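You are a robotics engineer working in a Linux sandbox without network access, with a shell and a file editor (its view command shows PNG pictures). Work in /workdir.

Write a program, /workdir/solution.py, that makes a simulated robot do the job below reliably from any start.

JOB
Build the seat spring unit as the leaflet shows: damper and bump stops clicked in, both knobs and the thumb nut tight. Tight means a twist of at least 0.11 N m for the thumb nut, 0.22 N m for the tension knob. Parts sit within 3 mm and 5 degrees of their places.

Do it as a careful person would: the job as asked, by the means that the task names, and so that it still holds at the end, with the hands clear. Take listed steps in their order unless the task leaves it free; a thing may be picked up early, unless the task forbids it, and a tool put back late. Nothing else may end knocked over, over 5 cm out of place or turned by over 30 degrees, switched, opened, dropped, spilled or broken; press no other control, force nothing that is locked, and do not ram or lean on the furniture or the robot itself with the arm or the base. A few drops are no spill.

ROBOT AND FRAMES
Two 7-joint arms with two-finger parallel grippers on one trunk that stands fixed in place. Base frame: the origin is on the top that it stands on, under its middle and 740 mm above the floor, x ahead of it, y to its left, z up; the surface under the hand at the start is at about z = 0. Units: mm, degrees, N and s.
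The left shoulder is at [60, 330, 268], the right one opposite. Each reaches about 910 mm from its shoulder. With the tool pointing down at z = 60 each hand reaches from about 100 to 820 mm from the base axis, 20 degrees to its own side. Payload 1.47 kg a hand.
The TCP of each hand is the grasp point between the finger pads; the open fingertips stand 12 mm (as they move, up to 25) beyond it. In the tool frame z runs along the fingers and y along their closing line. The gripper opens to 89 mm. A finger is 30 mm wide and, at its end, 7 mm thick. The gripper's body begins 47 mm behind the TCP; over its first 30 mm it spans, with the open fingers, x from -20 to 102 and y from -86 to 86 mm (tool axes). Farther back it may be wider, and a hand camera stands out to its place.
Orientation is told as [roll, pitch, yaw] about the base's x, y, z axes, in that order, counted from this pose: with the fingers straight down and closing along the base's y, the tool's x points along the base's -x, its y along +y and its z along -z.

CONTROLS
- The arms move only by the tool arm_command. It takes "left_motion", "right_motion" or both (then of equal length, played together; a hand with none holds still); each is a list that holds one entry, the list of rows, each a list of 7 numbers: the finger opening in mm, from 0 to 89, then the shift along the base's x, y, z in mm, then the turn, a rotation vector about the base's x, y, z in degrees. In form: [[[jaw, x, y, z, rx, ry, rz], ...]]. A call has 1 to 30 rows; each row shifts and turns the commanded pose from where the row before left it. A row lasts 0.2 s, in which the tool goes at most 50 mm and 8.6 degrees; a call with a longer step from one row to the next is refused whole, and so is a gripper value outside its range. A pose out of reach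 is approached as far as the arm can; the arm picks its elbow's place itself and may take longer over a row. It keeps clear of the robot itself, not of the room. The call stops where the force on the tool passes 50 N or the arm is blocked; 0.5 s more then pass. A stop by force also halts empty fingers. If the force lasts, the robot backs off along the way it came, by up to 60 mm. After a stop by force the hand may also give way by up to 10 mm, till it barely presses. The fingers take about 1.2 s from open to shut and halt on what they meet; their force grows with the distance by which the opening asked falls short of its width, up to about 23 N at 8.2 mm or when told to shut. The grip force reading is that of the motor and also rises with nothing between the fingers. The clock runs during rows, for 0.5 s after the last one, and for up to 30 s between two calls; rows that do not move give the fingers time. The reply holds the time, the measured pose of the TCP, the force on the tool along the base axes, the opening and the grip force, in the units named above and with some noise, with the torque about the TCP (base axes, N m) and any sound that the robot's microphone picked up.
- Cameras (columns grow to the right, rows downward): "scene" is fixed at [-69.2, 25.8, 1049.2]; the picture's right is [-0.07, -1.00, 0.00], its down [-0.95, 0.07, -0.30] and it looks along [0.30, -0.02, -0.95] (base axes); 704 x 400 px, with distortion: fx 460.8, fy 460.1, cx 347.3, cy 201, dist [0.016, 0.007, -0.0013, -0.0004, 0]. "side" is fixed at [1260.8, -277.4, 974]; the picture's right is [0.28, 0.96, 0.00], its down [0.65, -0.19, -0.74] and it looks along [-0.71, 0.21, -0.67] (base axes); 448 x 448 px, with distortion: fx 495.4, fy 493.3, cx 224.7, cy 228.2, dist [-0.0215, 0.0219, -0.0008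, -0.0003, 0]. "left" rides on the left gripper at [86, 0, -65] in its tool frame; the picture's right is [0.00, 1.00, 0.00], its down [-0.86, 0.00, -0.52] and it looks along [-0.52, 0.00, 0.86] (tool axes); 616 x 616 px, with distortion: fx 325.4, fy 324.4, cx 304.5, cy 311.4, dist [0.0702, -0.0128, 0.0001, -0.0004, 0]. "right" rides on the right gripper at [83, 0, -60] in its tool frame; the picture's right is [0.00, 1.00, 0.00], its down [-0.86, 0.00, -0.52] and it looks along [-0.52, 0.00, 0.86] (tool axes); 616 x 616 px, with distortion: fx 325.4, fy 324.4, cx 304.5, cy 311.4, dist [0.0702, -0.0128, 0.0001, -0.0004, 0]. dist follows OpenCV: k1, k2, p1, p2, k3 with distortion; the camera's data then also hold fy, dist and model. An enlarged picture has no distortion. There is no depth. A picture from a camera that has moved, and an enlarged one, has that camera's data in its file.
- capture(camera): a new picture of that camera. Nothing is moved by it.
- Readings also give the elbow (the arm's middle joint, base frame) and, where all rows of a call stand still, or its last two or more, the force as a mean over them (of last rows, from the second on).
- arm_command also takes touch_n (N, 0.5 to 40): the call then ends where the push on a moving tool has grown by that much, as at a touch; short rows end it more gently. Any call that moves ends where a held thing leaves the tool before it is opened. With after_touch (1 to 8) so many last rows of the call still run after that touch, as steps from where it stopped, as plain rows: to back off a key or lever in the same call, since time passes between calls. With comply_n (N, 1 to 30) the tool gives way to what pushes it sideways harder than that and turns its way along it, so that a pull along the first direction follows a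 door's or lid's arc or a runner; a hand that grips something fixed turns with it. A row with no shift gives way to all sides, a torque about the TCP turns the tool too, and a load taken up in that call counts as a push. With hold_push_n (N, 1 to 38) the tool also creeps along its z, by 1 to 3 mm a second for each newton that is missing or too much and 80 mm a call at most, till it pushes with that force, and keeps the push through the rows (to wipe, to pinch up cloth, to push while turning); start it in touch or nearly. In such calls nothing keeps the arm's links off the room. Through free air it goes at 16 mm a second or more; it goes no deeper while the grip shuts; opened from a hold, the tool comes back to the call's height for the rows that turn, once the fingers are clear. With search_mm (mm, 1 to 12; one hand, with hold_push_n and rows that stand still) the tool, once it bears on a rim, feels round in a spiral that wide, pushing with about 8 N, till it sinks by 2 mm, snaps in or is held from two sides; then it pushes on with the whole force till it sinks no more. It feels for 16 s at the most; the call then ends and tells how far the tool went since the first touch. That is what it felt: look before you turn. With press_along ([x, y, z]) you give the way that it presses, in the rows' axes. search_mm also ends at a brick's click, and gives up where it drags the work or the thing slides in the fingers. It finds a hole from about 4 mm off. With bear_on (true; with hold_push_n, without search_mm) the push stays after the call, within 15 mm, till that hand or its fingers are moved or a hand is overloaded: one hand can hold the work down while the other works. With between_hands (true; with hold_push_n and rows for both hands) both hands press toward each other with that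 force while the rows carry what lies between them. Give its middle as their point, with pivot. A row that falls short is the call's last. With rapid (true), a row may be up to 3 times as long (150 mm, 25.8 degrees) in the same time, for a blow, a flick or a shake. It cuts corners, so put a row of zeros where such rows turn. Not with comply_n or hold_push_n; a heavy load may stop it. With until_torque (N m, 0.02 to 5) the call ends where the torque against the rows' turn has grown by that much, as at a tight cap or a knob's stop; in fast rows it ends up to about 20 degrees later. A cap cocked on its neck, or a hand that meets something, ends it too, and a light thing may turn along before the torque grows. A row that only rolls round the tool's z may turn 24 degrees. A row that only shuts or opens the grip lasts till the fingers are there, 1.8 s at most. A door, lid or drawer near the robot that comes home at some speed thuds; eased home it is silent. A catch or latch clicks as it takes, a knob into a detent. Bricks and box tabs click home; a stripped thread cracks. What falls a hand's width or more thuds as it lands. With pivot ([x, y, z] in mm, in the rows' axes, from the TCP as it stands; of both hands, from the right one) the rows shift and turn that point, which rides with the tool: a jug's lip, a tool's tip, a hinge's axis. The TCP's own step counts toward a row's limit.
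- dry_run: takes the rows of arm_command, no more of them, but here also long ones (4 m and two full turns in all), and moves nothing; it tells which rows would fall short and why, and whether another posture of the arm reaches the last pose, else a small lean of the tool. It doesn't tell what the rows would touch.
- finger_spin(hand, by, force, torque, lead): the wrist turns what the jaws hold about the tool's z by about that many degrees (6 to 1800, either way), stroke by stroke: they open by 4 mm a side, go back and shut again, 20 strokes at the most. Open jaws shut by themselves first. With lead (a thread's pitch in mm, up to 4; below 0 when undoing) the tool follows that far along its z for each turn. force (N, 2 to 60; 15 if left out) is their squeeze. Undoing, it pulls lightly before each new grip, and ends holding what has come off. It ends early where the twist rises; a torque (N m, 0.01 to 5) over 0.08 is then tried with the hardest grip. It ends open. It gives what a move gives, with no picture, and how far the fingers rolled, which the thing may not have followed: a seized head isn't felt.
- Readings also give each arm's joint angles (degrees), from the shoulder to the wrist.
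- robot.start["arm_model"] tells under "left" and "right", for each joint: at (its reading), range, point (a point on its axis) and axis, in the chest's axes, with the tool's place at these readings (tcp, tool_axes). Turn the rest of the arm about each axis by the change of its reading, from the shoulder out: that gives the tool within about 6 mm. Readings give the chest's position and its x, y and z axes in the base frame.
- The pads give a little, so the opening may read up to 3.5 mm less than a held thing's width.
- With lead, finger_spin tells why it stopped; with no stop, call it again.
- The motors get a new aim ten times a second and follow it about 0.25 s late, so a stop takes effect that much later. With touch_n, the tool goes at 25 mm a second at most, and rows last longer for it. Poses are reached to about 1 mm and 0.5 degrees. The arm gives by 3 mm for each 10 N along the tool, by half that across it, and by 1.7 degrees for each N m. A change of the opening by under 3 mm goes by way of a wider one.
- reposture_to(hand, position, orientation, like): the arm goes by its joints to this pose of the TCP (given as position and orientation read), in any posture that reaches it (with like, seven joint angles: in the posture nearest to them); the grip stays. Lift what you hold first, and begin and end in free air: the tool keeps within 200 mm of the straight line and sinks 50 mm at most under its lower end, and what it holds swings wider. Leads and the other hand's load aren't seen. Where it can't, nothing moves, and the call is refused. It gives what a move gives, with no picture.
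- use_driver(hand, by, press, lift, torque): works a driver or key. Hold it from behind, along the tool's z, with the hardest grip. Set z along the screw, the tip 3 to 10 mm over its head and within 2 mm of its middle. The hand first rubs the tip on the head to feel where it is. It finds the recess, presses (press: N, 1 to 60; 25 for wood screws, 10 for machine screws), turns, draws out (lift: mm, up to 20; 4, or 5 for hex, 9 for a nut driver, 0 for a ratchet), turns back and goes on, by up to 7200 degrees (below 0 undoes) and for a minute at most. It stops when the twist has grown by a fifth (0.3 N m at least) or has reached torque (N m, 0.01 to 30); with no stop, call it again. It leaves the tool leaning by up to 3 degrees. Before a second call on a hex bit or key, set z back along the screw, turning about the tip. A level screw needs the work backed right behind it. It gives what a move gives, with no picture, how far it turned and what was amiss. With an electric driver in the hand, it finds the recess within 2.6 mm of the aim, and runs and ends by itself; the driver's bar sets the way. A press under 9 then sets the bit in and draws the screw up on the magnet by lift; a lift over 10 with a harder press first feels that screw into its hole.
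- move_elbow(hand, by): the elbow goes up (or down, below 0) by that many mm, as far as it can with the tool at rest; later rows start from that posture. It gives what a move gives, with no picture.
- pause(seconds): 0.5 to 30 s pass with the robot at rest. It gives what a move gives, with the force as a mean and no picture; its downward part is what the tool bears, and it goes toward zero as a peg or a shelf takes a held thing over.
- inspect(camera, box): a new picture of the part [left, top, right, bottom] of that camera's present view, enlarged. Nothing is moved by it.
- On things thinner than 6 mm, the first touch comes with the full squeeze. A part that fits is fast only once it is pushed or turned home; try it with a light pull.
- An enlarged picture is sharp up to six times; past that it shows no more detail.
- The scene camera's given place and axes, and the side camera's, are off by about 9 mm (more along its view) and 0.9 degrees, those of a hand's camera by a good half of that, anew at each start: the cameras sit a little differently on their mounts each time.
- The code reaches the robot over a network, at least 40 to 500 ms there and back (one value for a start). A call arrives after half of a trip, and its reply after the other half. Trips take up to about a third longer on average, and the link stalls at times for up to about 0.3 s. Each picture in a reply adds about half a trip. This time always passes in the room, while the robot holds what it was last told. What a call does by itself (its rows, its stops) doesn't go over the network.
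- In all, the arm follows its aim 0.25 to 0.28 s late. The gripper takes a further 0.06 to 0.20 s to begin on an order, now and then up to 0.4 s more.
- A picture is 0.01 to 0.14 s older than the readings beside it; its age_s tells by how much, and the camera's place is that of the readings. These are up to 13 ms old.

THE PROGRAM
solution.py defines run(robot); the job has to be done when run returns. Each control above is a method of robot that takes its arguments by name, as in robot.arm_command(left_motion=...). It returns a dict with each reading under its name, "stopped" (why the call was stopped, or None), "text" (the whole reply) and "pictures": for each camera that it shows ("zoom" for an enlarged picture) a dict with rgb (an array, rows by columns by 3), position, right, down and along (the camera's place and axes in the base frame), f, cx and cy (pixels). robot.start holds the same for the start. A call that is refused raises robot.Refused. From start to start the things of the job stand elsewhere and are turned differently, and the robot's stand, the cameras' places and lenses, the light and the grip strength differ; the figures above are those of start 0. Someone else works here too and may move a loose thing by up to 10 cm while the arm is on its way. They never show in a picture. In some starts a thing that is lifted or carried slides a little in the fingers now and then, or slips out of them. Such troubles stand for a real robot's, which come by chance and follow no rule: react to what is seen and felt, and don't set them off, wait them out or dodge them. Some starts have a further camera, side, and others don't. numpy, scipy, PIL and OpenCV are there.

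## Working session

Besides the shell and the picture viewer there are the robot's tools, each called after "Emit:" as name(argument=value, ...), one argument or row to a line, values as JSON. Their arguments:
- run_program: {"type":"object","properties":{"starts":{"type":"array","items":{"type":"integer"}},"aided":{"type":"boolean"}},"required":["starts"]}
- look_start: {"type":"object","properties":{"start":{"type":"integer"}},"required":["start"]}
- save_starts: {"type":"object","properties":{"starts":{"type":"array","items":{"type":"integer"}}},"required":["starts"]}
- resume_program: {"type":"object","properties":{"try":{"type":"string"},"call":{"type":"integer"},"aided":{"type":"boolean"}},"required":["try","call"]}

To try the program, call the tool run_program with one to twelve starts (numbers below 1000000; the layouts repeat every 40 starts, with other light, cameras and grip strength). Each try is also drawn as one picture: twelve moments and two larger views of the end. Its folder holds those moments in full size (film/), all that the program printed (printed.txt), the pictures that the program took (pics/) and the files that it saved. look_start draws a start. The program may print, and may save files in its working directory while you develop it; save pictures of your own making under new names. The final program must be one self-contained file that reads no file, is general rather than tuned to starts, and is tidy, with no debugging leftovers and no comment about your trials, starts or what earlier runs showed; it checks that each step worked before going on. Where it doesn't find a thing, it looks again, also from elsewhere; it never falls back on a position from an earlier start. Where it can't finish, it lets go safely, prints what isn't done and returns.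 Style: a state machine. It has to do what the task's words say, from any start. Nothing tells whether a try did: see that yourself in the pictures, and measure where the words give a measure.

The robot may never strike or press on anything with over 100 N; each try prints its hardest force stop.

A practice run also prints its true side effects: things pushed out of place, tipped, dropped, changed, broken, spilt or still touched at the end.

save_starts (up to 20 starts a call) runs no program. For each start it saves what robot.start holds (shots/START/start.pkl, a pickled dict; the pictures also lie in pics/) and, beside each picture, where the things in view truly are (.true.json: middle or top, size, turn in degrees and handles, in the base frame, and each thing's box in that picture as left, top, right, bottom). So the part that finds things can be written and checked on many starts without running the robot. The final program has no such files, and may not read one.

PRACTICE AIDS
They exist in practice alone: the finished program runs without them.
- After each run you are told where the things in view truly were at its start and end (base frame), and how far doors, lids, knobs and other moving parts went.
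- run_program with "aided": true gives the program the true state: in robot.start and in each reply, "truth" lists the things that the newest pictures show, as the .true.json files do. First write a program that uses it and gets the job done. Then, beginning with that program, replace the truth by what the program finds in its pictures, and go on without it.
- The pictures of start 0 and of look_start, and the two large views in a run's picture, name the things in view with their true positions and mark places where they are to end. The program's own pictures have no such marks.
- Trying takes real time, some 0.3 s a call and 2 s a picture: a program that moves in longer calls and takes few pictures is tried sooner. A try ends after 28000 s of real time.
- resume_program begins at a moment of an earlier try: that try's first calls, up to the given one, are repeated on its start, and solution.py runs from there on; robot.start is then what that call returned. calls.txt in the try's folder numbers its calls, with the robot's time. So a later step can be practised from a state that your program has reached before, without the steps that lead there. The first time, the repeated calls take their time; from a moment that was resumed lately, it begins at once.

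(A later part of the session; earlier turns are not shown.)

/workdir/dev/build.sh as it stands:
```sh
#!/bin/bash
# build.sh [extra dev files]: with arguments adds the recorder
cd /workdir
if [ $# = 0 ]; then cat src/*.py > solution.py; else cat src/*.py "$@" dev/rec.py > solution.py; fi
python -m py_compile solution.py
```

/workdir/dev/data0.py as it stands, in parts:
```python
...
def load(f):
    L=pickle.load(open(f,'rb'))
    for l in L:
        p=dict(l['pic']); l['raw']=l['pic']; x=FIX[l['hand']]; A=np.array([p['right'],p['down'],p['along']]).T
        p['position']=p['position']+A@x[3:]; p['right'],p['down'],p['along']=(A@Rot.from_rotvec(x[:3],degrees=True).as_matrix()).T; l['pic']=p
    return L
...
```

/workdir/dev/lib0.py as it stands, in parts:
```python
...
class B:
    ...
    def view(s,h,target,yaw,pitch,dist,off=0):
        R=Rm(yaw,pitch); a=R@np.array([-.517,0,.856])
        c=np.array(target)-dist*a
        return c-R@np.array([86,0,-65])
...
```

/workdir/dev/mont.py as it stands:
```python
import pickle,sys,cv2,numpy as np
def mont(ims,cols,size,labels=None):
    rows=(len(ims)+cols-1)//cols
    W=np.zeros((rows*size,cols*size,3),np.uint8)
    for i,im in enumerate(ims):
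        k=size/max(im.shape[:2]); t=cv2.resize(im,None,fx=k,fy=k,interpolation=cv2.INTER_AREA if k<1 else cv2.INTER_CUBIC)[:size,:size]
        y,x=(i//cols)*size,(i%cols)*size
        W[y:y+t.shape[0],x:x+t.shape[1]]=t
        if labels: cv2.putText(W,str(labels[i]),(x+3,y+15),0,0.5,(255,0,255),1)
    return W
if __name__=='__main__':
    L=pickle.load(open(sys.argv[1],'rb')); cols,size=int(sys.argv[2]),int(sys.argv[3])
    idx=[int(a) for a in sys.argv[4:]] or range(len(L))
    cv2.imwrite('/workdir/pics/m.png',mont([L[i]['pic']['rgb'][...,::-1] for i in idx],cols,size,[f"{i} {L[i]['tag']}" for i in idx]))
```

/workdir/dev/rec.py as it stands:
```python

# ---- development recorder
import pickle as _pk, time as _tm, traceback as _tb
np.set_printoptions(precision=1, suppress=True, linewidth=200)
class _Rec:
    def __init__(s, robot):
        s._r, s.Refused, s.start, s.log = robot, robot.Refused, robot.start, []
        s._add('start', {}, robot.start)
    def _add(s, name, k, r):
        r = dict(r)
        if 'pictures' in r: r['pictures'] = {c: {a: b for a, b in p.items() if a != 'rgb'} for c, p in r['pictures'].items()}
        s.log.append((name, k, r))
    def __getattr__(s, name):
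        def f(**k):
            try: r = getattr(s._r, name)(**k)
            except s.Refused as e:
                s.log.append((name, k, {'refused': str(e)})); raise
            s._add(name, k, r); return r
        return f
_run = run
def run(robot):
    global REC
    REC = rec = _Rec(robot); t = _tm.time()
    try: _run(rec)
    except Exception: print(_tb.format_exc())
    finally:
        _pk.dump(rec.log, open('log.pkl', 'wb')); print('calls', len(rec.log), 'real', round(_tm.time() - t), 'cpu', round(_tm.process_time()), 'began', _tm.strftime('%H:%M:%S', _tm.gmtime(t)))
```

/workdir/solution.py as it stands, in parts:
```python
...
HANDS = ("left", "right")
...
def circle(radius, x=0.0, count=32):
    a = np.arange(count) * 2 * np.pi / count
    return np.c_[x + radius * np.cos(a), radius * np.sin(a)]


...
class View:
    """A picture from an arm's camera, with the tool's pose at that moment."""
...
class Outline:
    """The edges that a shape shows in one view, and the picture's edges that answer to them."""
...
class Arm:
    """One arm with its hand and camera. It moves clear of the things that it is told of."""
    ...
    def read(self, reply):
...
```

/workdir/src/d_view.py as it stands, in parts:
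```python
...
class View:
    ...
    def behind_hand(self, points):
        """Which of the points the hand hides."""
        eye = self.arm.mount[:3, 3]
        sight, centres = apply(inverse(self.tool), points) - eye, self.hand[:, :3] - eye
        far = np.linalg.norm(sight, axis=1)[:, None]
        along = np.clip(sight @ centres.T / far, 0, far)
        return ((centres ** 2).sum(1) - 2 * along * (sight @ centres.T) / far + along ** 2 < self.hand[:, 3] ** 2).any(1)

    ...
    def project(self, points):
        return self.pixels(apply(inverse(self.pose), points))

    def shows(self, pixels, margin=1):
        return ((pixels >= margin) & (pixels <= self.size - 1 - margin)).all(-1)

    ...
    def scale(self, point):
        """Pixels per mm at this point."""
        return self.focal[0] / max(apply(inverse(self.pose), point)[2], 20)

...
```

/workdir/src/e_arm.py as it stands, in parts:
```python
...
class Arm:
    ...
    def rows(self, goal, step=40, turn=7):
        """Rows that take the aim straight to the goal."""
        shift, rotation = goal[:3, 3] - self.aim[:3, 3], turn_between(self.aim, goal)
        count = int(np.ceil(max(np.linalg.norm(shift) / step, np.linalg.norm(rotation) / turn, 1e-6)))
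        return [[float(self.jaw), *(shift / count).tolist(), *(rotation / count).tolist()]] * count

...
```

Emit:
run_program(
  starts=[40,41,42,43,44,45,46,47,48,49,50,51],
  aided=true,
)

```text
start 40: the program ran to its end; ended at 38 s after 28 calls; force stops 0; side effects: none; picture: runs/007_start40/film.png
truly, at the start (base frame, mm): spring unit base middle [302.0, 52.0, 64.0], turned 90.0 degrees; seat bracket middle [134.0, -19.0, 22.0], turned 83.0 degrees; rubber buffer middle [505.0, -249.0, 6.0], turned 134.0 degrees; spring cup middle [200.0, 239.0, 10.0], turned 157.0 degrees; coil spring middle [428.0, 201.0, 36.0], turned 98.0 degrees; guide bush middle [268.0, -121.0, 14.0], turned 3.0 degrees; spring cup middle [489.0, 364.0, 10.0], turned 79.0 degrees; coil spring middle [433.0, 13.0, 36.0], turned -11.0 degrees; guide bush middle [239.0, -263.0, 14.0], turned 116.0 degrees; damper middle [396.0, -355.0, 55.0], turned -90.0 degrees; thumb nut middle [584.0, -281.0, 9.0], turned -35.0 degrees; bump stop middle [330.0, -134.0, 24.0], turned 73.0 degrees; tension knob middle [418.0, -449.0, 12.0], turned -94.0 degrees; bump stop middle [524.0, -290.0, 12.0], turned 25.0 degrees; tension knob middle [269.0, -382.0, 12.0], turned -65.0 degrees; leaflet middle [584.0, 17.0, 133.0], turned -89.0 degrees
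truly, at the end (base frame, mm): spring unit base middle [302.0, 52.0, 64.0], turned 90.0 degrees; seat bracket middle [134.0, -19.0, 22.0], turned 83.0 degrees; rubber buffer middle [505.0, -249.0, 6.0], turned 134.0 degrees; spring cup middle [200.0, 239.0, 10.0], turned 157.0 degrees; coil spring middle [428.0, 201.0, 36.0], turned 98.0 degrees; guide bush middle [268.0, -121.0, 14.0], turned 3.0 degrees; spring cup middle [489.0, 364.0, 10.0], turned 79.0 degrees; coil spring middle [433.0, 13.0, 36.0], turned -11.0 degrees; guide bush middle [239.0, -263.0, 14.0], turned 116.0 degrees; damper middle [396.0, -355.0, 55.0], turned -90.0 degrees; thumb nut middle [584.0, -281.0, 9.0], turned -35.0 degrees; bump stop middle [330.0, -134.0, 24.0], turned 73.0 degrees; tension knob middle [418.0, -449.0, 12.0], turned -94.0 degrees; bump stop middle [524.0, -290.0, 12.0], turned 25.0 degrees; tension knob middle [269.0, -382.0, 12.0], turned -65.0 degrees
calls 29 real 52 cpu 1 began 03:34:22

start 41: the program ran to its end; ended at 42 s after 27 calls; force stops 0; side effects: none; picture: runs/007_start41/film.png
truly, at the start (base frame, mm): spring unit base middle [331.0, -127.0, 64.0], turned 91.0 degrees; seat bracket middle [99.0, -155.0, 15.0], turned 174.0 degrees; rubber buffer middle [511.0, -411.0, 6.0], turned 78.0 degrees; spring cup middle [405.0, 263.0, 10.0], turned -148.0 degrees; coil spring middle [323.0, 117.0, 36.0], turned -154.0 degrees; guide bush middle [360.0, -587.0, 14.0], turned -162.0 degrees; spring cup middle [504.0, 144.0, 10.0], turned -42.0 degrees; coil spring middle [157.0, 74.0, 36.0], turned -12.0 degrees; guide bush middle [247.0, -495.0, 14.0], turned -83.0 degrees; damper middle [392.0, -490.0, 55.0], turned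 -93.0 degrees; thumb nut middle [268.0, -323.0, 9.0], turned -112.0 degrees; bump stop middle [252.0, -378.0, 24.0], turned -28.0 degrees; tension knob middle [431.0, -256.0, 12.0], turned 126.0 degrees; bump stop middle [452.0, -109.0, 24.0], turned 162.0 degrees; tension knob middle [154.0, -393.0, 12.0], turned 167.0 degrees; leaflet middle [586.0, -142.0, 133.0], turned -91.0 degrees
truly, at the end (base frame, mm): spring unit base middle [331.0, -127.0, 64.0], turned 91.0 degrees; seat bracket middle [99.0, -155.0, 15.0], turned 174.0 degrees; rubber buffer middle [511.0, -411.0, 6.0], turned 78.0 degrees; spring cup middle [405.0, 263.0, 10.0], turned -148.0 degrees; coil spring middle [323.0, 117.0, 36.0], turned -154.0 degrees; guide bush middle [360.0, -587.0, 14.0], turned -162.0 degrees; spring cup middle [504.0, 144.0, 10.0], turned -42.0 degrees; coil spring middle [157.0, 74.0, 36.0], turned -12.0 degrees; guide bush middle [247.0, -495.0, 14.0], turned -83.0 degrees; damper middle [392.0, -490.0, 55.0], turned -93.0 degrees; thumb nut middle [268.0, -323.0, 9.0], turned -112.0 degrees; bump stop middle [252.0, -378.0, 24.0], turned -28.0 degrees; tension knob middle [431.0, -256.0, 12.0], turned 126.0 degrees; bump stop middle [452.0, -109.0, 24.0], turned 162.0 degrees; tension knob middle [154.0, -393.0, 12.0], turned 167.0 degrees
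calls 28 real 55 cpu 1 began 03:34:22

start 42: the program ran to its end; ended at 39 s after 28 calls; force stops 0; side effects: none; picture: runs/007_start42/film.png
truly, at the start (base frame, mm): spring unit base middle [389.0, 19.0, 64.0], turned 75.0 degrees; seat bracket middle [150.0, 112.0, 14.0], turned -11.0 degrees; rubber buffer middle [199.0, -242.0, 6.0], turned 140.0 degrees; spring cup middle [237.0, 441.0, 10.0], turned 92.0 degrees; coil spring middle [457.0, 450.0, 36.0], turned -132.0 degrees; guide bush middle [535.0, -377.0, 14.0], turned 21.0 degrees; spring cup middle [430.0, 297.0, 10.0], turned 176.0 degrees; coil spring middle [396.0, 225.0, 36.0], turned 78.0 degrees; guide bush middle [314.0, -197.0, 14.0], turned 130.0 degrees; damper middle [452.0, -314.0, 55.0], turned -88.0 degrees; thumb nut middle [148.0, -160.0, 9.0], turned -159.0 degrees; bump stop middle [533.0, -318.0, 24.0], turned -145.0 degrees; tension knob middle [266.0, -354.0, 12.0], turned -122.0 degrees; bump stop middle [157.0, -54.0, 24.0], turned -25.0 degrees; tension knob middle [238.0, -173.0, 12.0], turned 179.0 degrees; parts rack middle [424.0, -261.0, 9.0], turned -88.0 degrees
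truly, at the end (base frame, mm): spring unit base middle [389.0, 19.0, 64.0], turned 75.0 degrees; seat bracket middle [150.0, 112.0, 14.0], turned -11.0 degrees; rubber buffer middle [199.0, -242.0, 6.0], turned 140.0 degrees; spring cup middle [237.0, 441.0, 10.0], turned 92.0 degrees; coil spring middle [457.0, 450.0, 36.0], turned -132.0 degrees; guide bush middle [535.0, -377.0, 14.0], turned 21.0 degrees; spring cup middle [430.0, 297.0, 10.0], turned 176.0 degrees; coil spring middle [396.0, 225.0, 36.0], turned 78.0 degrees; guide bush middle [314.0, -197.0, 14.0], turned 130.0 degrees; damper middle [452.0, -314.0, 55.0], turned -88.0 degrees; thumb nut middle [148.0, -160.0, 9.0], turned -159.0 degrees; bump stop middle [533.0, -318.0, 24.0], turned -145.0 degrees; tension knob middle [266.0, -354.0, 12.0], turned -122.0 degrees; bump stop middle [157.0, -54.0, 24.0], turned -25.0 degrees; tension knob middle [238.0, -173.0, 12.0], turned 179.0 degrees
calls 29 real 44 cpu 1 began 03:35:21

start 43: the program ran to its end; ended at 40 s after 27 calls; force stops 0; side effects: none; picture: runs/007_start43/film.png
truly, at the start (base frame, mm): spring unit base middle [380.0, 150.0, 64.0], turned -90.0 degrees; seat bracket middle [126.0, 191.0, 14.0], turned 165.0 degrees; rubber buffer middle [234.0, -10.0, 6.0], turned -164.0 degrees; spring cup middle [397.0, 449.0, 10.0], turned 162.0 degrees; coil spring middle [205.0, 378.0, 36.0], turned -43.0 degrees; guide bush middle [587.0, -125.0, 14.0], turned -9.0 degrees; spring cup middle [346.0, 578.0, 10.0], turned -129.0 degrees; coil spring middle [249.0, 466.0, 36.0], turned -134.0 degrees; guide bush middle [214.0, -125.0, 14.0], turned -116.0 degrees; damper middle [438.0, -224.0, 55.0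], turned -96.0 degrees; thumb nut middle [290.0, -29.0, 9.0], turned 96.0 degrees; bump stop middle [481.0, 180.0, 24.0], turned 173.0 degrees; tension knob middle [281.0, -129.0, 12.0], turned 170.0 degrees; bump stop middle [175.0, -199.0, 24.0], turned 134.0 degrees; tension knob middle [296.0, -215.0, 12.0], turned 89.0 degrees; leaflet middle [626.0, 155.0, 133.0], turned -85.0 degrees
truly, at the end (base frame, mm): spring unit base middle [380.0, 150.0, 64.0], turned -90.0 degrees; seat bracket middle [126.0, 191.0, 14.0], turned 165.0 degrees; rubber buffer middle [234.0, -10.0, 6.0], turned -164.0 degrees; spring cup middle [397.0, 449.0, 10.0], turned 162.0 degrees; coil spring middle [205.0, 378.0, 36.0], turned -43.0 degrees; guide bush middle [587.0, -125.0, 14.0], turned -9.0 degrees; spring cup middle [346.0, 578.0, 10.0], turned -129.0 degrees; coil spring middle [249.0, 466.0, 36.0], turned -134.0 degrees; guide bush middle [214.0, -125.0, 14.0], turned -116.0 degrees; damper middle [438.0, -224.0, 55.0], turned -96.0 degrees; thumb nut middle [290.0, -29.0, 9.0], turned 96.0 degrees; bump stop middle [481.0, 180.0, 24.0], turned 173.0 degrees; tension knob middle [281.0, -129.0, 12.0], turned 170.0 degrees; bump stop middle [175.0, -199.0, 24.0], turned 134.0 degrees; tension knob middle [296.0, -215.0, 12.0], turned 89.0 degrees
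calls 28 real 52 cpu 1 began 03:34:45

start 44: the program ran to its end; ended at 33 s after 27 calls; force stops 0; side effects: none; picture: runs/007_start44/film.png
truly, at the start (base frame, mm): spring unit base middle [380.0, 50.0, 64.0], turned -90.0 degrees; seat bracket middle [178.0, 192.0, 12.0], turned 74.0 degrees; rubber buffer middle [602.0, -263.0, 6.0], turned 21.0 degrees; spring cup middle [455.0, 449.0, 10.0], turned 35.0 degrees; coil spring middle [397.0, 235.0, 36.0], turned 179.0 degrees; guide bush middle [140.0, -89.0, 14.0], turned 8.0 degrees; spring cup middle [194.0, 407.0, 10.0], turned 140.0 degrees; coil spring middle [572.0, 355.0, 36.0], turned 29.0 degrees; guide bush middle [506.0, -348.0, 14.0], turned -125.0 degrees; damper middle [473.0, -253.0, 55.0], turned -85.0 degrees; thumb nut middle [369.0, -421.0, 9.0], turned 25.0 degrees; bump stop middle [74.0, -45.0, 24.0], turned -160.0 degrees; tension knob middle [242.0, -331.0, 12.0], turned -38.0 degrees; bump stop middle [333.0, -313.0, 24.0], turned -96.0 degrees; tension knob middle [319.0, -131.0, 12.0], turned 111.0 degrees; parts rack middle [442.0, -201.0, 9.0], turned -85.0 degrees
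truly, at the end (base frame, mm): spring unit base middle [380.0, 50.0, 64.0], turned -90.0 degrees; seat bracket middle [178.0, 192.0, 12.0], turned 74.0 degrees; rubber buffer middle [602.0, -263.0, 6.0], turned 21.0 degrees; spring cup middle [455.0, 449.0, 10.0], turned 35.0 degrees; coil spring middle [397.0, 235.0, 36.0], turned 179.0 degrees; guide bush middle [140.0, -89.0, 14.0], turned 8.0 degrees; spring cup middle [194.0, 407.0, 10.0], turned 140.0 degrees; coil spring middle [572.0, 355.0, 36.0], turned 29.0 degrees; guide bush middle [506.0, -348.0, 14.0], turned -125.0 degrees; damper middle [473.0, -253.0, 55.0], turned -85.0 degrees; thumb nut middle [369.0, -421.0, 9.0], turned 25.0 degrees; bump stop middle [74.0, -45.0, 24.0], turned -160.0 degrees; tension knob middle [242.0, -331.0, 12.0], turned -38.0 degrees; bump stop middle [333.0, -313.0, 24.0], turned -96.0 degrees; tension knob middle [319.0, -131.0, 12.0], turned 111.0 degrees
calls 28 real 40 cpu 1 began 03:35:16

start 45: the program ran to its end; ended at 36 s after 27 calls; force stops 0; side effects: none; picture: runs/007_start45/film.png
truly, at the start (base frame, mm): spring unit base middle [449.0, 2.0, 64.0], turned 101.0 degrees; seat bracket middle [159.0, 128.0, 15.0], turned -170.0 degrees; rubber buffer middle [228.0, -223.0, 6.0], turned 82.0 degrees; spring cup middle [397.0, 209.0, 10.0], turned -121.0 degrees; coil spring middle [264.0, 328.0, 36.0], turned 96.0 degrees; guide bush middle [281.0, -27.0, 14.0], turned 37.0 degrees; spring cup middle [365.0, 443.0, 10.0], turned -114.0 degrees; coil spring middle [566.0, 319.0, 36.0], turned 77.0 degrees; guide bush middle [515.0, -265.0, 14.0], turned 87.0 degrees; damper middle [423.0, -302.0, 55.0], turned -87.0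 degrees; thumb nut middle [370.0, -370.0, 9.0], turned -111.0 degrees; bump stop middle [179.0, -282.0, 24.0], turned 12.0 degrees; tension knob middle [283.0, -233.0, 12.0], turned -91.0 degrees; bump stop middle [240.0, -124.0, 24.0], turned 15.0 degrees; tension knob middle [70.0, -112.0, 12.0], turned 179.0 degrees; leaflet middle [639.0, 33.0, 133.0], turned -90.0 degrees
truly, at the end (base frame, mm): spring unit base middle [449.0, 2.0, 64.0], turned 101.0 degrees; seat bracket middle [159.0, 128.0, 15.0], turned -170.0 degrees; rubber buffer middle [228.0, -223.0, 6.0], turned 82.0 degrees; spring cup middle [397.0, 209.0, 10.0], turned -121.0 degrees; coil spring middle [264.0, 328.0, 36.0], turned 96.0 degrees; guide bush middle [281.0, -27.0, 14.0], turned 37.0 degrees; spring cup middle [365.0, 443.0, 10.0], turned -114.0 degrees; coil spring middle [566.0, 319.0, 36.0], turned 77.0 degrees; guide bush middle [515.0, -265.0, 14.0], turned 87.0 degrees; damper middle [423.0, -302.0, 55.0], turned -87.0 degrees; thumb nut middle [370.0, -370.0, 9.0], turned -111.0 degrees; bump stop middle [179.0, -282.0, 24.0], turned 12.0 degrees; tension knob middle [283.0, -233.0, 12.0], turned -91.0 degrees; bump stop middle [240.0, -124.0, 24.0], turned 15.0 degrees; tension knob middle [70.0, -112.0, 12.0], turned 179.0 degrees
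calls 28 real 50 cpu 1 began 03:34:45

start 46: the program ran to its end; ended at 34 s after 25 calls; force stops 0; side effects: none; picture: runs/007_start46/film.png
truly, at the start (base frame, mm): spring unit base middle [380.0, 50.0, 64.0], turned -90.0 degrees; seat bracket middle [168.0, 70.0, 23.0], turned 116.0 degrees; rubber buffer middle [245.0, -344.0, 6.0], turned -16.0 degrees; spring cup middle [268.0, 432.0, 10.0], turned 114.0 degrees; coil spring middle [152.0, 246.0, 36.0], turned -66.0 degrees; guide bush middle [89.0, -207.0, 14.0], turned 85.0 degrees; spring cup middle [402.0, 319.0, 10.0], turned 177.0 degrees; coil spring middle [477.0, 327.0, 36.0], turned 132.0 degrees; guide bush middle [265.0, -115.0, 14.0], turned -133.0 degrees; damper middle [495.0, -298.0, 55.0], turned -87.0 degrees; thumb nut middle [191.0, -340.0, 9.0], turned 176.0 degrees; bump stop middle [495.0, 5.0, 24.0], turned 22.0 degrees; tension knob middle [315.0, -308.0, 12.0], turned 114.0 degrees; bump stop middle [419.0, -428.0, 24.0], turned -62.0 degrees; tension knob middle [366.0, -151.0, 12.0], turned -85.0 degrees; leaflet middle [639.0, 50.0, 133.0], turned -90.0 degrees
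truly, at the end (base frame, mm): spring unit base middle [380.0, 50.0, 64.0], turned -90.0 degrees; seat bracket middle [168.0, 70.0, 23.0], turned 116.0 degrees; rubber buffer middle [245.0, -344.0, 6.0], turned -16.0 degrees; spring cup middle [268.0, 432.0, 10.0], turned 114.0 degrees; coil spring middle [152.0, 246.0, 36.0], turned -66.0 degrees; guide bush middle [89.0, -207.0, 14.0], turned 85.0 degrees; spring cup middle [402.0, 319.0, 10.0], turned 177.0 degrees; coil spring middle [477.0, 327.0, 36.0], turned 132.0 degrees; guide bush middle [265.0, -115.0, 14.0], turned -133.0 degrees; damper middle [495.0, -298.0, 55.0], turned -87.0 degrees; thumb nut middle [191.0, -340.0, 9.0], turned 176.0 degrees; bump stop middle [495.0, 5.0, 24.0], turned 22.0 degrees; tension knob middle [315.0, -308.0, 12.0], turned 114.0 degrees; bump stop middle [419.0, -428.0, 24.0], turned -62.0 degrees; tension knob middle [366.0, -151.0, 12.0], turned -85.0 degrees
calls 26 real 41 cpu 1 began 03:35:15

start 47: the program ran to its end; ended at 35 s after 26 calls; force stops 0; side effects: none; picture: runs/007_start47/film.png
truly, at the start (base frame, mm): spring unit base middle [600.0, -30.0, 64.0], turned 180.0 degrees; seat bracket middle [677.0, 193.0, 12.0], turned -10.0 degrees; rubber buffer middle [130.0, 95.0, 6.0], turned 49.0 degrees; spring cup middle [610.0, -137.0, 10.0], turned 81.0 degrees; coil spring middle [863.0, -257.0, 36.0], turned 88.0 degrees; guide bush middle [205.0, -153.0, 14.0], turned 134.0 degrees; spring cup middle [802.0, 29.0, 10.0], turned -172.0 degrees; coil spring middle [831.0, -47.0, 36.0], turned -32.0 degrees; guide bush middle [280.0, 226.0, 14.0], turned -83.0 degrees; damper middle [214.0, -75.0, 55.0], turned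 178.0 degrees; thumb nut middle [332.0, -185.0, 9.0], turned -134.0 degrees; bump stop middle [342.0, 91.0, 24.0], turned 10.0 degrees; tension knob middle [435.0, 70.0, 12.0], turned 170.0 degrees; bump stop middle [510.0, 164.0, 24.0], turned 161.0 degrees; tension knob middle [395.0, 234.0, 12.0], turned 109.0 degrees; leaflet middle [600.0, -289.0, 133.0], turned 180.0 degrees
truly, at the end (base frame, mm): spring unit base middle [600.0, -30.0, 64.0], turned 180.0 degrees; seat bracket middle [677.0, 193.0, 12.0], turned -10.0 degrees; rubber buffer middle [130.0, 95.0, 6.0], turned 49.0 degrees; spring cup middle [610.0, -137.0, 10.0], turned 81.0 degrees; coil spring middle [863.0, -257.0, 36.0], turned 88.0 degrees; guide bush middle [205.0, -153.0, 14.0], turned 134.0 degrees; spring cup middle [802.0, 29.0, 10.0], turned -172.0 degrees; coil spring middle [831.0, -47.0, 36.0], turned -32.0 degrees; guide bush middle [280.0, 226.0, 14.0], turned -83.0 degrees; damper middle [214.0, -75.0, 55.0], turned 178.0 degrees; thumb nut middle [332.0, -185.0, 9.0], turned -134.0 degrees; bump stop middle [342.0, 91.0, 24.0], turned 10.0 degrees; tension knob middle [435.0, 70.0, 12.0], turned 170.0 degrees; bump stop middle [510.0, 164.0, 24.0], turned 161.0 degrees; tension knob middle [395.0, 234.0, 12.0], turned 109.0 degrees
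calls 27 real 52 cpu 1 began 03:34:23

start 48: the program ran to its end; ended at 36 s after 27 calls; force stops 0; side effects: none; picture: runs/007_start48/film.png
truly, at the start (base frame, mm): spring unit base middle [380.0, 50.0, 64.0], turned -90.0 degrees; seat bracket middle [165.0, -113.0, 12.0], turned 89.0 degrees; rubber buffer middle [672.0, -219.0, 6.0], turned 84.0 degrees; spring cup middle [382.0, 453.0, 10.0], turned 55.0 degrees; coil spring middle [331.0, 261.0, 36.0], turned 90.0 degrees; guide bush middle [416.0, -148.0, 14.0], turned 84.0 degrees; spring cup middle [432.0, 340.0, 10.0], turned 63.0 degrees; coil spring middle [151.0, 99.0, 36.0], turned 152.0 degrees; guide bush middle [240.0, -140.0, 14.0], turned -21.0 degrees; damper middle [452.0, -326.0, 55.0], turned -89.0 degrees; thumb nut middle [306.0, -159.0, 9.0], turned -18.0 degrees; bump stop middle [556.0, -176.0, 24.0], turned -50.0 degrees; tension knob middle [250.0, -237.0, 12.0], turned 59.0 degrees; bump stop middle [522.0, -422.0, 24.0], turned 88.0 degrees; tension knob middle [236.0, -370.0, 12.0], turned -155.0 degrees; parts rack middle [426.0, -271.0, 9.0], turned -89.0 degrees
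truly, at the end (base frame, mm): spring unit base middle [380.0, 50.0, 64.0], turned -90.0 degrees; seat bracket middle [165.0, -113.0, 12.0], turned 89.0 degrees; rubber buffer middle [672.0, -219.0, 6.0], turned 84.0 degrees; spring cup middle [382.0, 453.0, 10.0], turned 55.0 degrees; coil spring middle [331.0, 261.0, 36.0], turned 90.0 degrees; guide bush middle [416.0, -148.0, 14.0], turned 84.0 degrees; spring cup middle [432.0, 340.0, 10.0], turned 63.0 degrees; coil spring middle [151.0, 99.0, 36.0], turned 152.0 degrees; guide bush middle [240.0, -140.0, 14.0], turned -21.0 degrees; damper middle [452.0, -326.0, 55.0], turned -89.0 degrees; thumb nut middle [306.0, -159.0, 9.0], turned -18.0 degrees; bump stop middle [556.0, -176.0, 24.0], turned -50.0 degrees; tension knob middle [250.0, -237.0, 12.0], turned 59.0 degrees; bump stop middle [522.0, -422.0, 24.0], turned 88.0 degrees; tension knob middle [236.0, -370.0, 12.0], turned -155.0 degrees
calls 28 real 52 cpu 1 began 03:34:23

start 49: the program ran to its end; ended at 38 s after 24 calls; force stops 0; side effects: none; picture: runs/007_start49/film.png
truly, at the start (base frame, mm): spring unit base middle [380.0, -300.0, 64.0], turned -90.0 degrees; seat bracket middle [169.0, -124.0, 12.0], turned 94.0 degrees; rubber buffer middle [185.0, -746.0, 6.0], turned -90.0 degrees; spring cup middle [251.0, 5.0, 10.0], turned -84.0 degrees; coil spring middle [482.0, -213.0, 36.0], turned 83.0 degrees; guide bush middle [480.0, -539.0, 14.0], turned -31.0 degrees; spring cup middle [489.0, -13.0, 10.0], turned 46.0 degrees; coil spring middle [314.0, -96.0, 36.0], turned -59.0 degrees; guide bush middle [380.0, -709.0, 14.0], turned -63.0 degrees; damper middle [402.0, -641.0, 55.0], turned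 -93.0 degrees; thumb nut middle [294.0, -421.0, 9.0], turned 11.0 degrees; bump stop middle [284.0, -616.0, 24.0], turned 146.0 degrees; tension knob middle [228.0, -454.0, 12.0], turned -85.0 degrees; bump stop middle [576.0, -644.0, 24.0], turned 136.0 degrees; tension knob middle [206.0, -687.0, 12.0], turned 105.0 degrees; bracket rest middle [251.0, -261.0, 6.0], turned -73.0 degrees
truly, at the end (base frame, mm): spring unit base middle [380.0, -300.0, 64.0], turned -90.0 degrees; seat bracket middle [169.0, -124.0, 12.0], turned 94.0 degrees; rubber buffer middle [185.0, -746.0, 6.0], turned -90.0 degrees; spring cup middle [251.0, 5.0, 10.0], turned -84.0 degrees; coil spring middle [482.0, -213.0, 36.0], turned 83.0 degrees; guide bush middle [480.0, -539.0, 14.0], turned -31.0 degrees; spring cup middle [489.0, -13.0, 10.0], turned 46.0 degrees; coil spring middle [314.0, -96.0, 36.0], turned -59.0 degrees; guide bush middle [380.0, -709.0, 14.0], turned -63.0 degrees; damper middle [402.0, -641.0, 55.0], turned -93.0 degrees; thumb nut middle [294.0, -421.0, 9.0], turned 11.0 degrees; bump stop middle [284.0, -616.0, 24.0], turned 146.0 degrees; tension knob middle [228.0, -454.0, 12.0], turned -85.0 degrees; bump stop middle [576.0, -644.0, 24.0], turned 136.0 degrees; tension knob middle [206.0, -687.0, 12.0], turned 105.0 degrees
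calls 25 real 50 cpu 1 began 03:34:48

start 50: the program ran to its end; ended at 39 s after 24 calls; force stops 0; side effects: none; picture: runs/007_start50/film.png
truly, at the start (base frame, mm): spring unit base middle [396.0, -74.0, 64.0], turned 87.0 degrees; seat bracket middle [215.0, -128.0, 24.0], turned 81.0 degrees; spring cup middle [99.0, 212.0, 10.0], turned 22.0 degrees; coil spring middle [267.0, 375.0, 36.0], turned -44.0 degrees; guide bush middle [397.0, -542.0, 14.0], turned 32.0 degrees; spring cup middle [275.0, 114.0, 10.0], turned 121.0 degrees; coil spring middle [411.0, 116.0, 36.0], turned -92.0 degrees; guide bush middle [486.0, -145.0, 14.0], turned -68.0 degrees; damper middle [453.0, -411.0, 55.0], turned -84.0 degrees; thumb nut middle [249.0, -494.0, 9.0], turned -124.0 degrees; bump stop middle [541.0, -435.0, 24.0], turned 37.0 degrees; tension knob middle [312.0, -295.0, 12.0], turned 28.0 degrees; bump stop middle [531.0, -349.0, 24.0], turned 128.0 degrees; tension knob middle [57.0, -229.0, 12.0], turned 119.0 degrees; parts rack middle [421.0, -359.0, 9.0], turned -84.0 degrees; leaflet middle [628.0, -81.0, 133.0], turned -91.0 degrees
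truly, at the end (base frame, mm): spring unit base middle [396.0, -74.0, 64.0], turned 87.0 degrees; seat bracket middle [215.0, -128.0, 24.0], turned 81.0 degrees; spring cup middle [99.0, 212.0, 10.0], turned 22.0 degrees; coil spring middle [267.0, 375.0, 36.0], turned -44.0 degrees; guide bush middle [397.0, -542.0, 14.0], turned 32.0 degrees; spring cup middle [275.0, 114.0, 10.0], turned 121.0 degrees; coil spring middle [411.0, 116.0, 36.0], turned -92.0 degrees; guide bush middle [486.0, -145.0, 14.0], turned -68.0 degrees; damper middle [453.0, -411.0, 55.0], turned -84.0 degrees; thumb nut middle [249.0, -494.0, 9.0], turned -124.0 degrees; bump stop middle [541.0, -435.0, 24.0], turned 37.0 degrees; tension knob middle [312.0, -295.0, 12.0], turned 28.0 degrees; bump stop middle [531.0, -349.0, 24.0], turned 128.0 degrees; tension knob middle [57.0, -229.0, 12.0], turned 119.0 degrees
calls 25 real 52 cpu 1 began 03:34:44

start 51: the program ran to its end; ended at 42 s after 26 calls; force stops 0; side effects: none; picture: runs/007_start51/film.png
truly, at the start (base frame, mm): spring unit base middle [446.0, -191.0, 64.0], turned -45.0 degrees; seat bracket middle [296.0, -374.0, 18.0], turned -81.0 degrees; rubber buffer middle [448.0, -498.0, 6.0], turned -171.0 degrees; spring cup middle [132.0, -172.0, 10.0], turned -62.0 degrees; coil spring middle [231.0, -31.0, 36.0], turned -97.0 degrees; guide bush middle [500.0, -423.0, 14.0], turned 149.0 degrees; spring cup middle [127.0, 122.0, 10.0], turned 58.0 degrees; coil spring middle [535.0, -141.0, 36.0], turned -117.0 degrees; guide bush middle [554.0, -447.0, 14.0], turned 141.0 degrees; damper middle [741.0, -357.0, 55.0], turned -42.0 degrees; thumb nut middle [595.0, -184.0, 9.0],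 turned -4.0 degrees; bump stop middle [529.0, -375.0, 24.0], turned -49.0 degrees; tension knob middle [692.0, -542.0, 12.0], turned 87.0 degrees; bump stop middle [860.0, -283.0, 24.0], turned 28.0 degrees; tension knob middle [780.0, -493.0, 12.0], turned -158.0 degrees; leaflet middle [682.0, -72.0, 133.0], turned -44.0 degrees
truly, at the end (base frame, mm): spring unit base middle [446.0, -191.0, 64.0], turned -45.0 degrees; seat bracket middle [296.0, -374.0, 18.0], turned -81.0 degrees; rubber buffer middle [448.0, -498.0, 6.0], turned -171.0 degrees; spring cup middle [132.0, -172.0, 10.0], turned -62.0 degrees; coil spring middle [231.0, -31.0, 36.0], turned -97.0 degrees; guide bush middle [500.0, -423.0, 14.0], turned 149.0 degrees; spring cup middle [127.0, 122.0, 10.0], turned 58.0 degrees; coil spring middle [535.0, -141.0, 36.0], turned -117.0 degrees; guide bush middle [554.0, -447.0, 14.0], turned 141.0 degrees; damper middle [741.0, -357.0, 55.0], turned -42.0 degrees; thumb nut middle [595.0, -184.0, 9.0], turned -4.0 degrees; bump stop middle [529.0, -375.0, 24.0], turned -49.0 degrees; tension knob middle [692.0, -542.0, 12.0], turned 87.0 degrees; bump stop middle [860.0, -283.0, 24.0], turned 28.0 degrees; tension knob middle [780.0, -493.0, 12.0], turned -158.0 degrees
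calls 27 real 48 cpu 1 began 03:35:17
```

```bash
cd /workdir
cat > dev/load.py <<'EOF'
import pickle,sys,time,glob,os
for f in sorted(glob.glob('/workdir/src/*.py')): exec(compile(open(f).read(),f,'exec'))
np.set_printoptions(precision=1,suppress=True,linewidth=200)
sys.path.insert(0,'/workdir/dev')
from mont import mont
TRUTH=pickle.load(open('/workdir/truth_all.pkl','rb'))
class Replay:
    class Refused(Exception): pass
    def __init__(s,d):
        if not os.path.isdir(d): d=sorted(glob.glob(f'/workdir/runs/{d}'))[-1]
        s.d=d; s.log=pickle.load(open(d+'/log.pkl','rb')); s.i=0; s.layout=int(d.split('start')[-1].split('_')[0])%40
        files=sorted(glob.glob(d+'/pics/*.png'),key=lambda f:int(os.path.basename(f).split('_')[0])); s.files={}
        later=[f for f in files if not os.path.basename(f).startswith('000')]
        for i,(n,k,r) in enumerate(s.log):
            if i and 'pictures' in r and r['pictures']: s.files[i]=later.pop(0) if later else None
        s.start=s.log[0][2]
        for c,p in s.start['pictures'].items(): p['rgb']=np.zeros((616,616,3),np.uint8)
    def pic(s,i):
        (c,p),=s.log[i][2]['pictures'].items(); p=dict(p); p['rgb']=cv2.imread(s.files[i])[...,::-1]; return c,p
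    def __getattr__(s,name):
        def f(**k):
            s.i+=1; n,kk,r=s.log[s.i]
            assert n==name,(s.i,n,name)
            if 'refused' in r: raise s.Refused(r['refused'])
            if s.i in s.files: c,p=s.pic(s.i); r=dict(r,pictures={c:p})
            return r
        return f
    def views(s,only=None):
        s.arms={h:Arm(s,h,[]) for h in HANDS}; V=[]
        for i,(n,k,r) in enumerate(s.log):
            if 'left_position' in r:
                for a in s.arms.values(): a.read(r)
            if i in s.files and (only is None or i in only): v=View(s.pic(i)[1],s.arms[k['camera']]); v.i=i; V.append(v)
        return V
    def truth(s):
        T={}
        for n,k,r in s.log:
            for t in r.get('truth',[]): T[(t['name'],tuple(t['centre']))]=t
        return list(T.values())
def show(ims,cols,size,labels=None,name='m'): cv2.imwrite(f'/workdir/pics/{name}.png',mont([np.ascontiguousarray(i[...,::-1]) if i.ndim==3 else cv2.cvtColor(i,cv2.COLOR_GRAY2BGR) for i in ims],cols,size,labels))
def overlay(v,things,crop=False,size=600,gamma=.75):
    im=(255*(v.rgb/255.)**gamma).astype(np.uint8); P=np.vstack([np.zeros((0,2))]+[Outline(v,sh,pl).pixels for sh,pl in things]); lo=np.zeros(2,int)
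    if crop and len(P): lo=np.maximum(P.min(0)-15,0).astype(int); hi=np.minimum(P.max(0)+15,v.size).astype(int); im=im[lo[1]:hi[1],lo[0]:hi[0]]
    k=size/max(im.shape[:2]); im=cv2.resize(im,None,fx=k,fy=k,interpolation=cv2.INTER_CUBIC)
    for p in (P-lo+.5)*k-.5: cv2.circle(im,(int(p[0]*16),int(p[1]*16)),10,(255,0,255),-1,cv2.LINE_AA,4)
    return im
EOF
python - <<'EOF'
import sys; sys.path.insert(0,'dev')
from load import *
ims=[]
for n in(40,47,51):
    R=Replay(f'007_start{n}'); V=R.views(); ims+=[v.rgb for v in V]
    if n==40: print([t for t in R.truth() if t['name'] in('leaflet','bracket rest','parts rack')])
show(ims,6,310)
EOF
```

```text
[{'name': 'leaflet', 'centre': [584.0, 17.0, 133.0], 'size': [420.0, 193.0, 265.0], 'yaw': -89.0, 'tilt': 0, 'foot_top_z': [0.0, 265.0]}, {'name': 'parts rack', 'centre': [370.0, -300.0, 9.0], 'size': [164.0, 104.0, 18.0], 'yaw': -90.0, 'tilt': 0, 'foot_top_z': [0.0, 18.0]}]
```

View /workdir/pics/m.png

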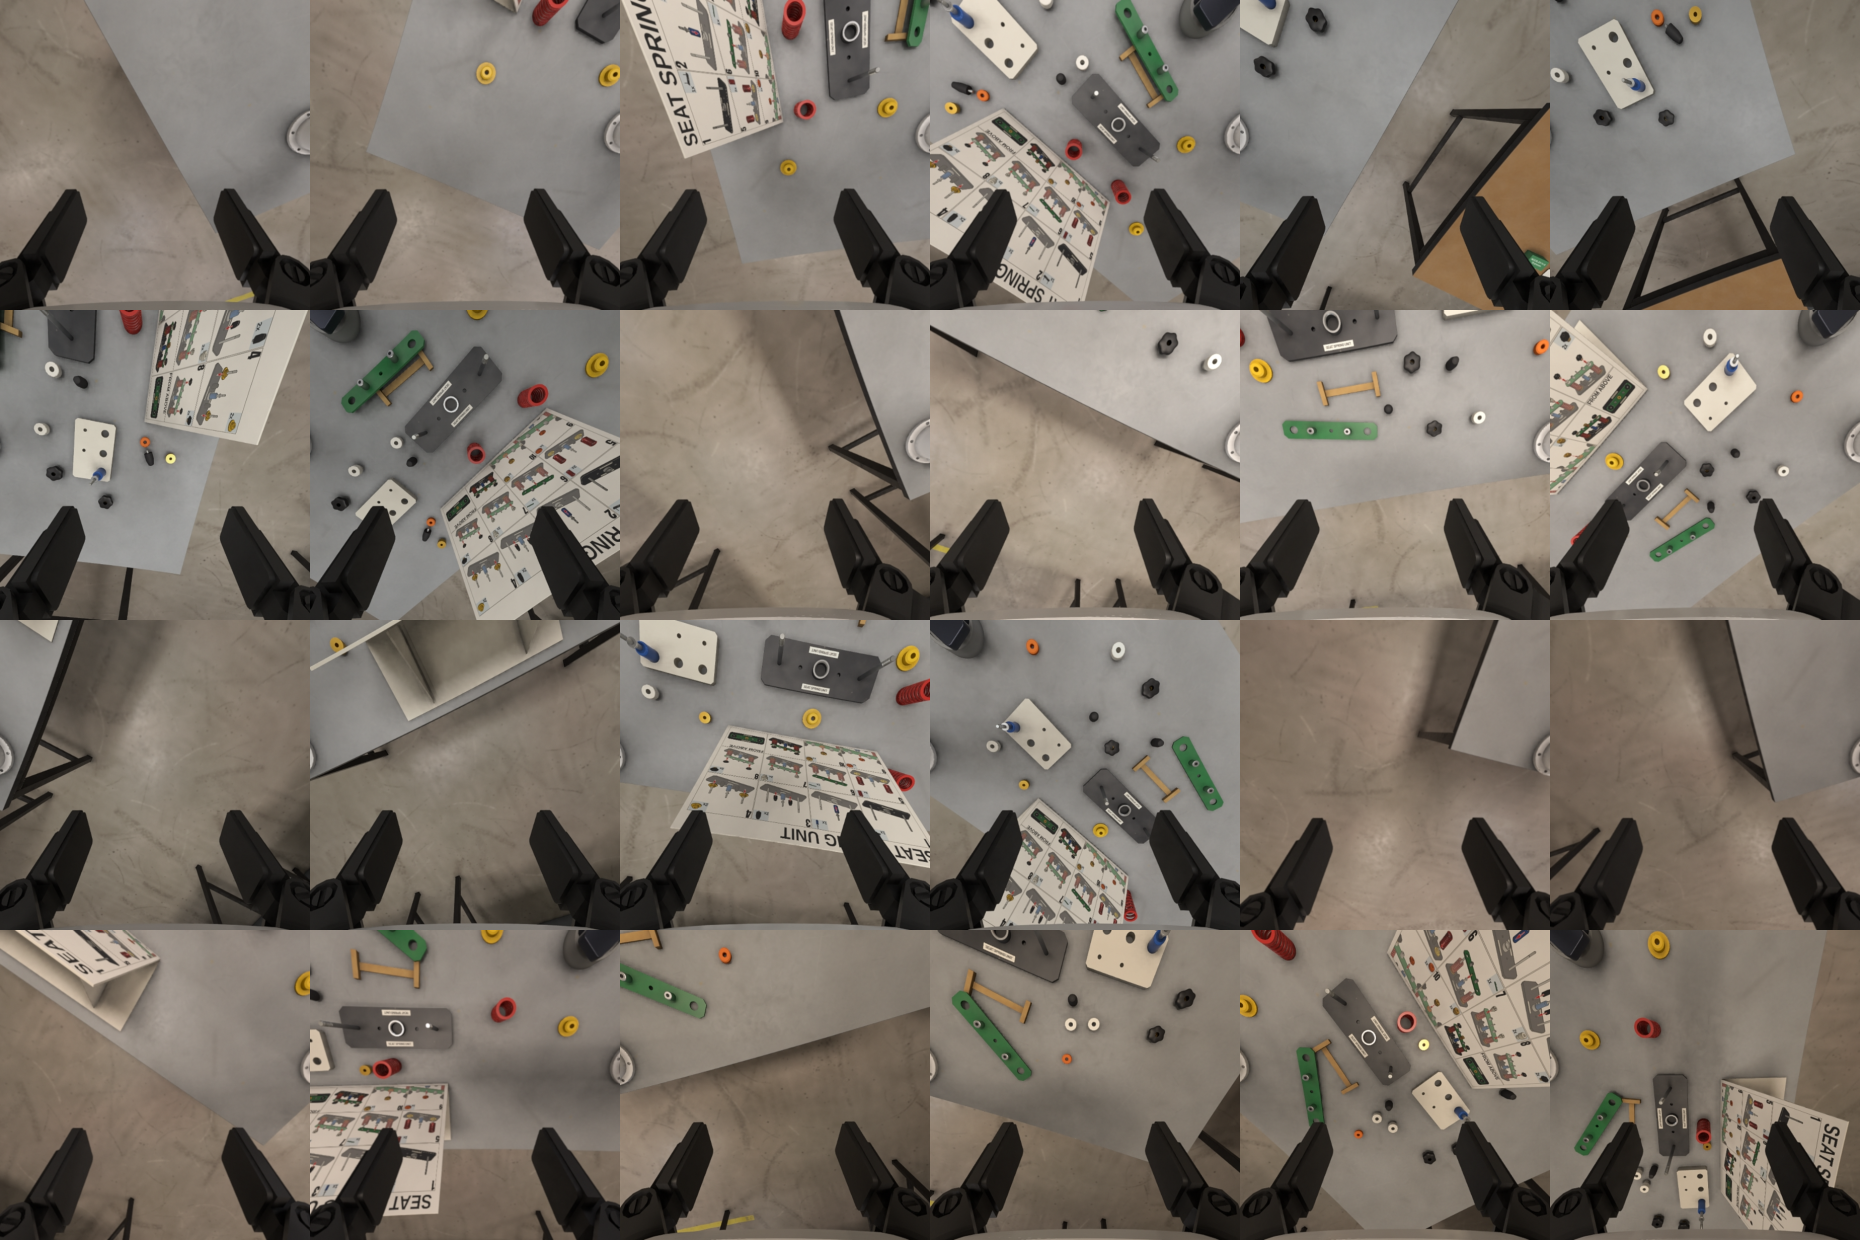

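```bash
cd /workdir && cat > dev/t_col.py <<'EOF'
import sys; sys.path.insert(0,'dev')
from load import *
np.set_printoptions(precision=2)
NAMES={'damper':'damper','bump stop':'stop','spring cup':'cup','coil spring':'spring','seat bracket':'bracket','guide bush':'bush','tension knob':'knob','rubber buffer':'buffer','thumb nut':'nut','parts rack':'rack','spring unit base':'base','leaflet':'leaflet','bracket rest':'rest'}
if __name__=='__main__':
  S={}; rows={}
  for n in range(40,52):
    R=Replay(f'007_start{n}'); V=R.views(); T=R.truth()
    for v in V:
        for t in T:
            k=NAMES[t['name']]; c=np.array(t['centre'],float)
            if k in('leaflet',): continue
            if k=='damper': c[2]=38
            p=v.project(c[None])[0]
            if not v.shows(p,25) or v.behind_hand(c[None])[0]: continue
            r=int(45*v.scale(c)); x,y=p.astype(int); 
            crop=cv2.getRectSubPix(v.rgb,(2*r,2*r),(float(x),float(y))); rows.setdefault(k,[]).append(crop)
  ims=[]
  for k in('stop','knob','bush','nut','cup','buffer','spring','damper','rest'): ims+=rows[k][::max(1,len(rows[k])//20)][:20]; ims+=[ims[-1]*0]*(-len(ims)%20)
  show(ims,20,92)
EOF
python dev/t_col.py
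```

```text
(no output)
```

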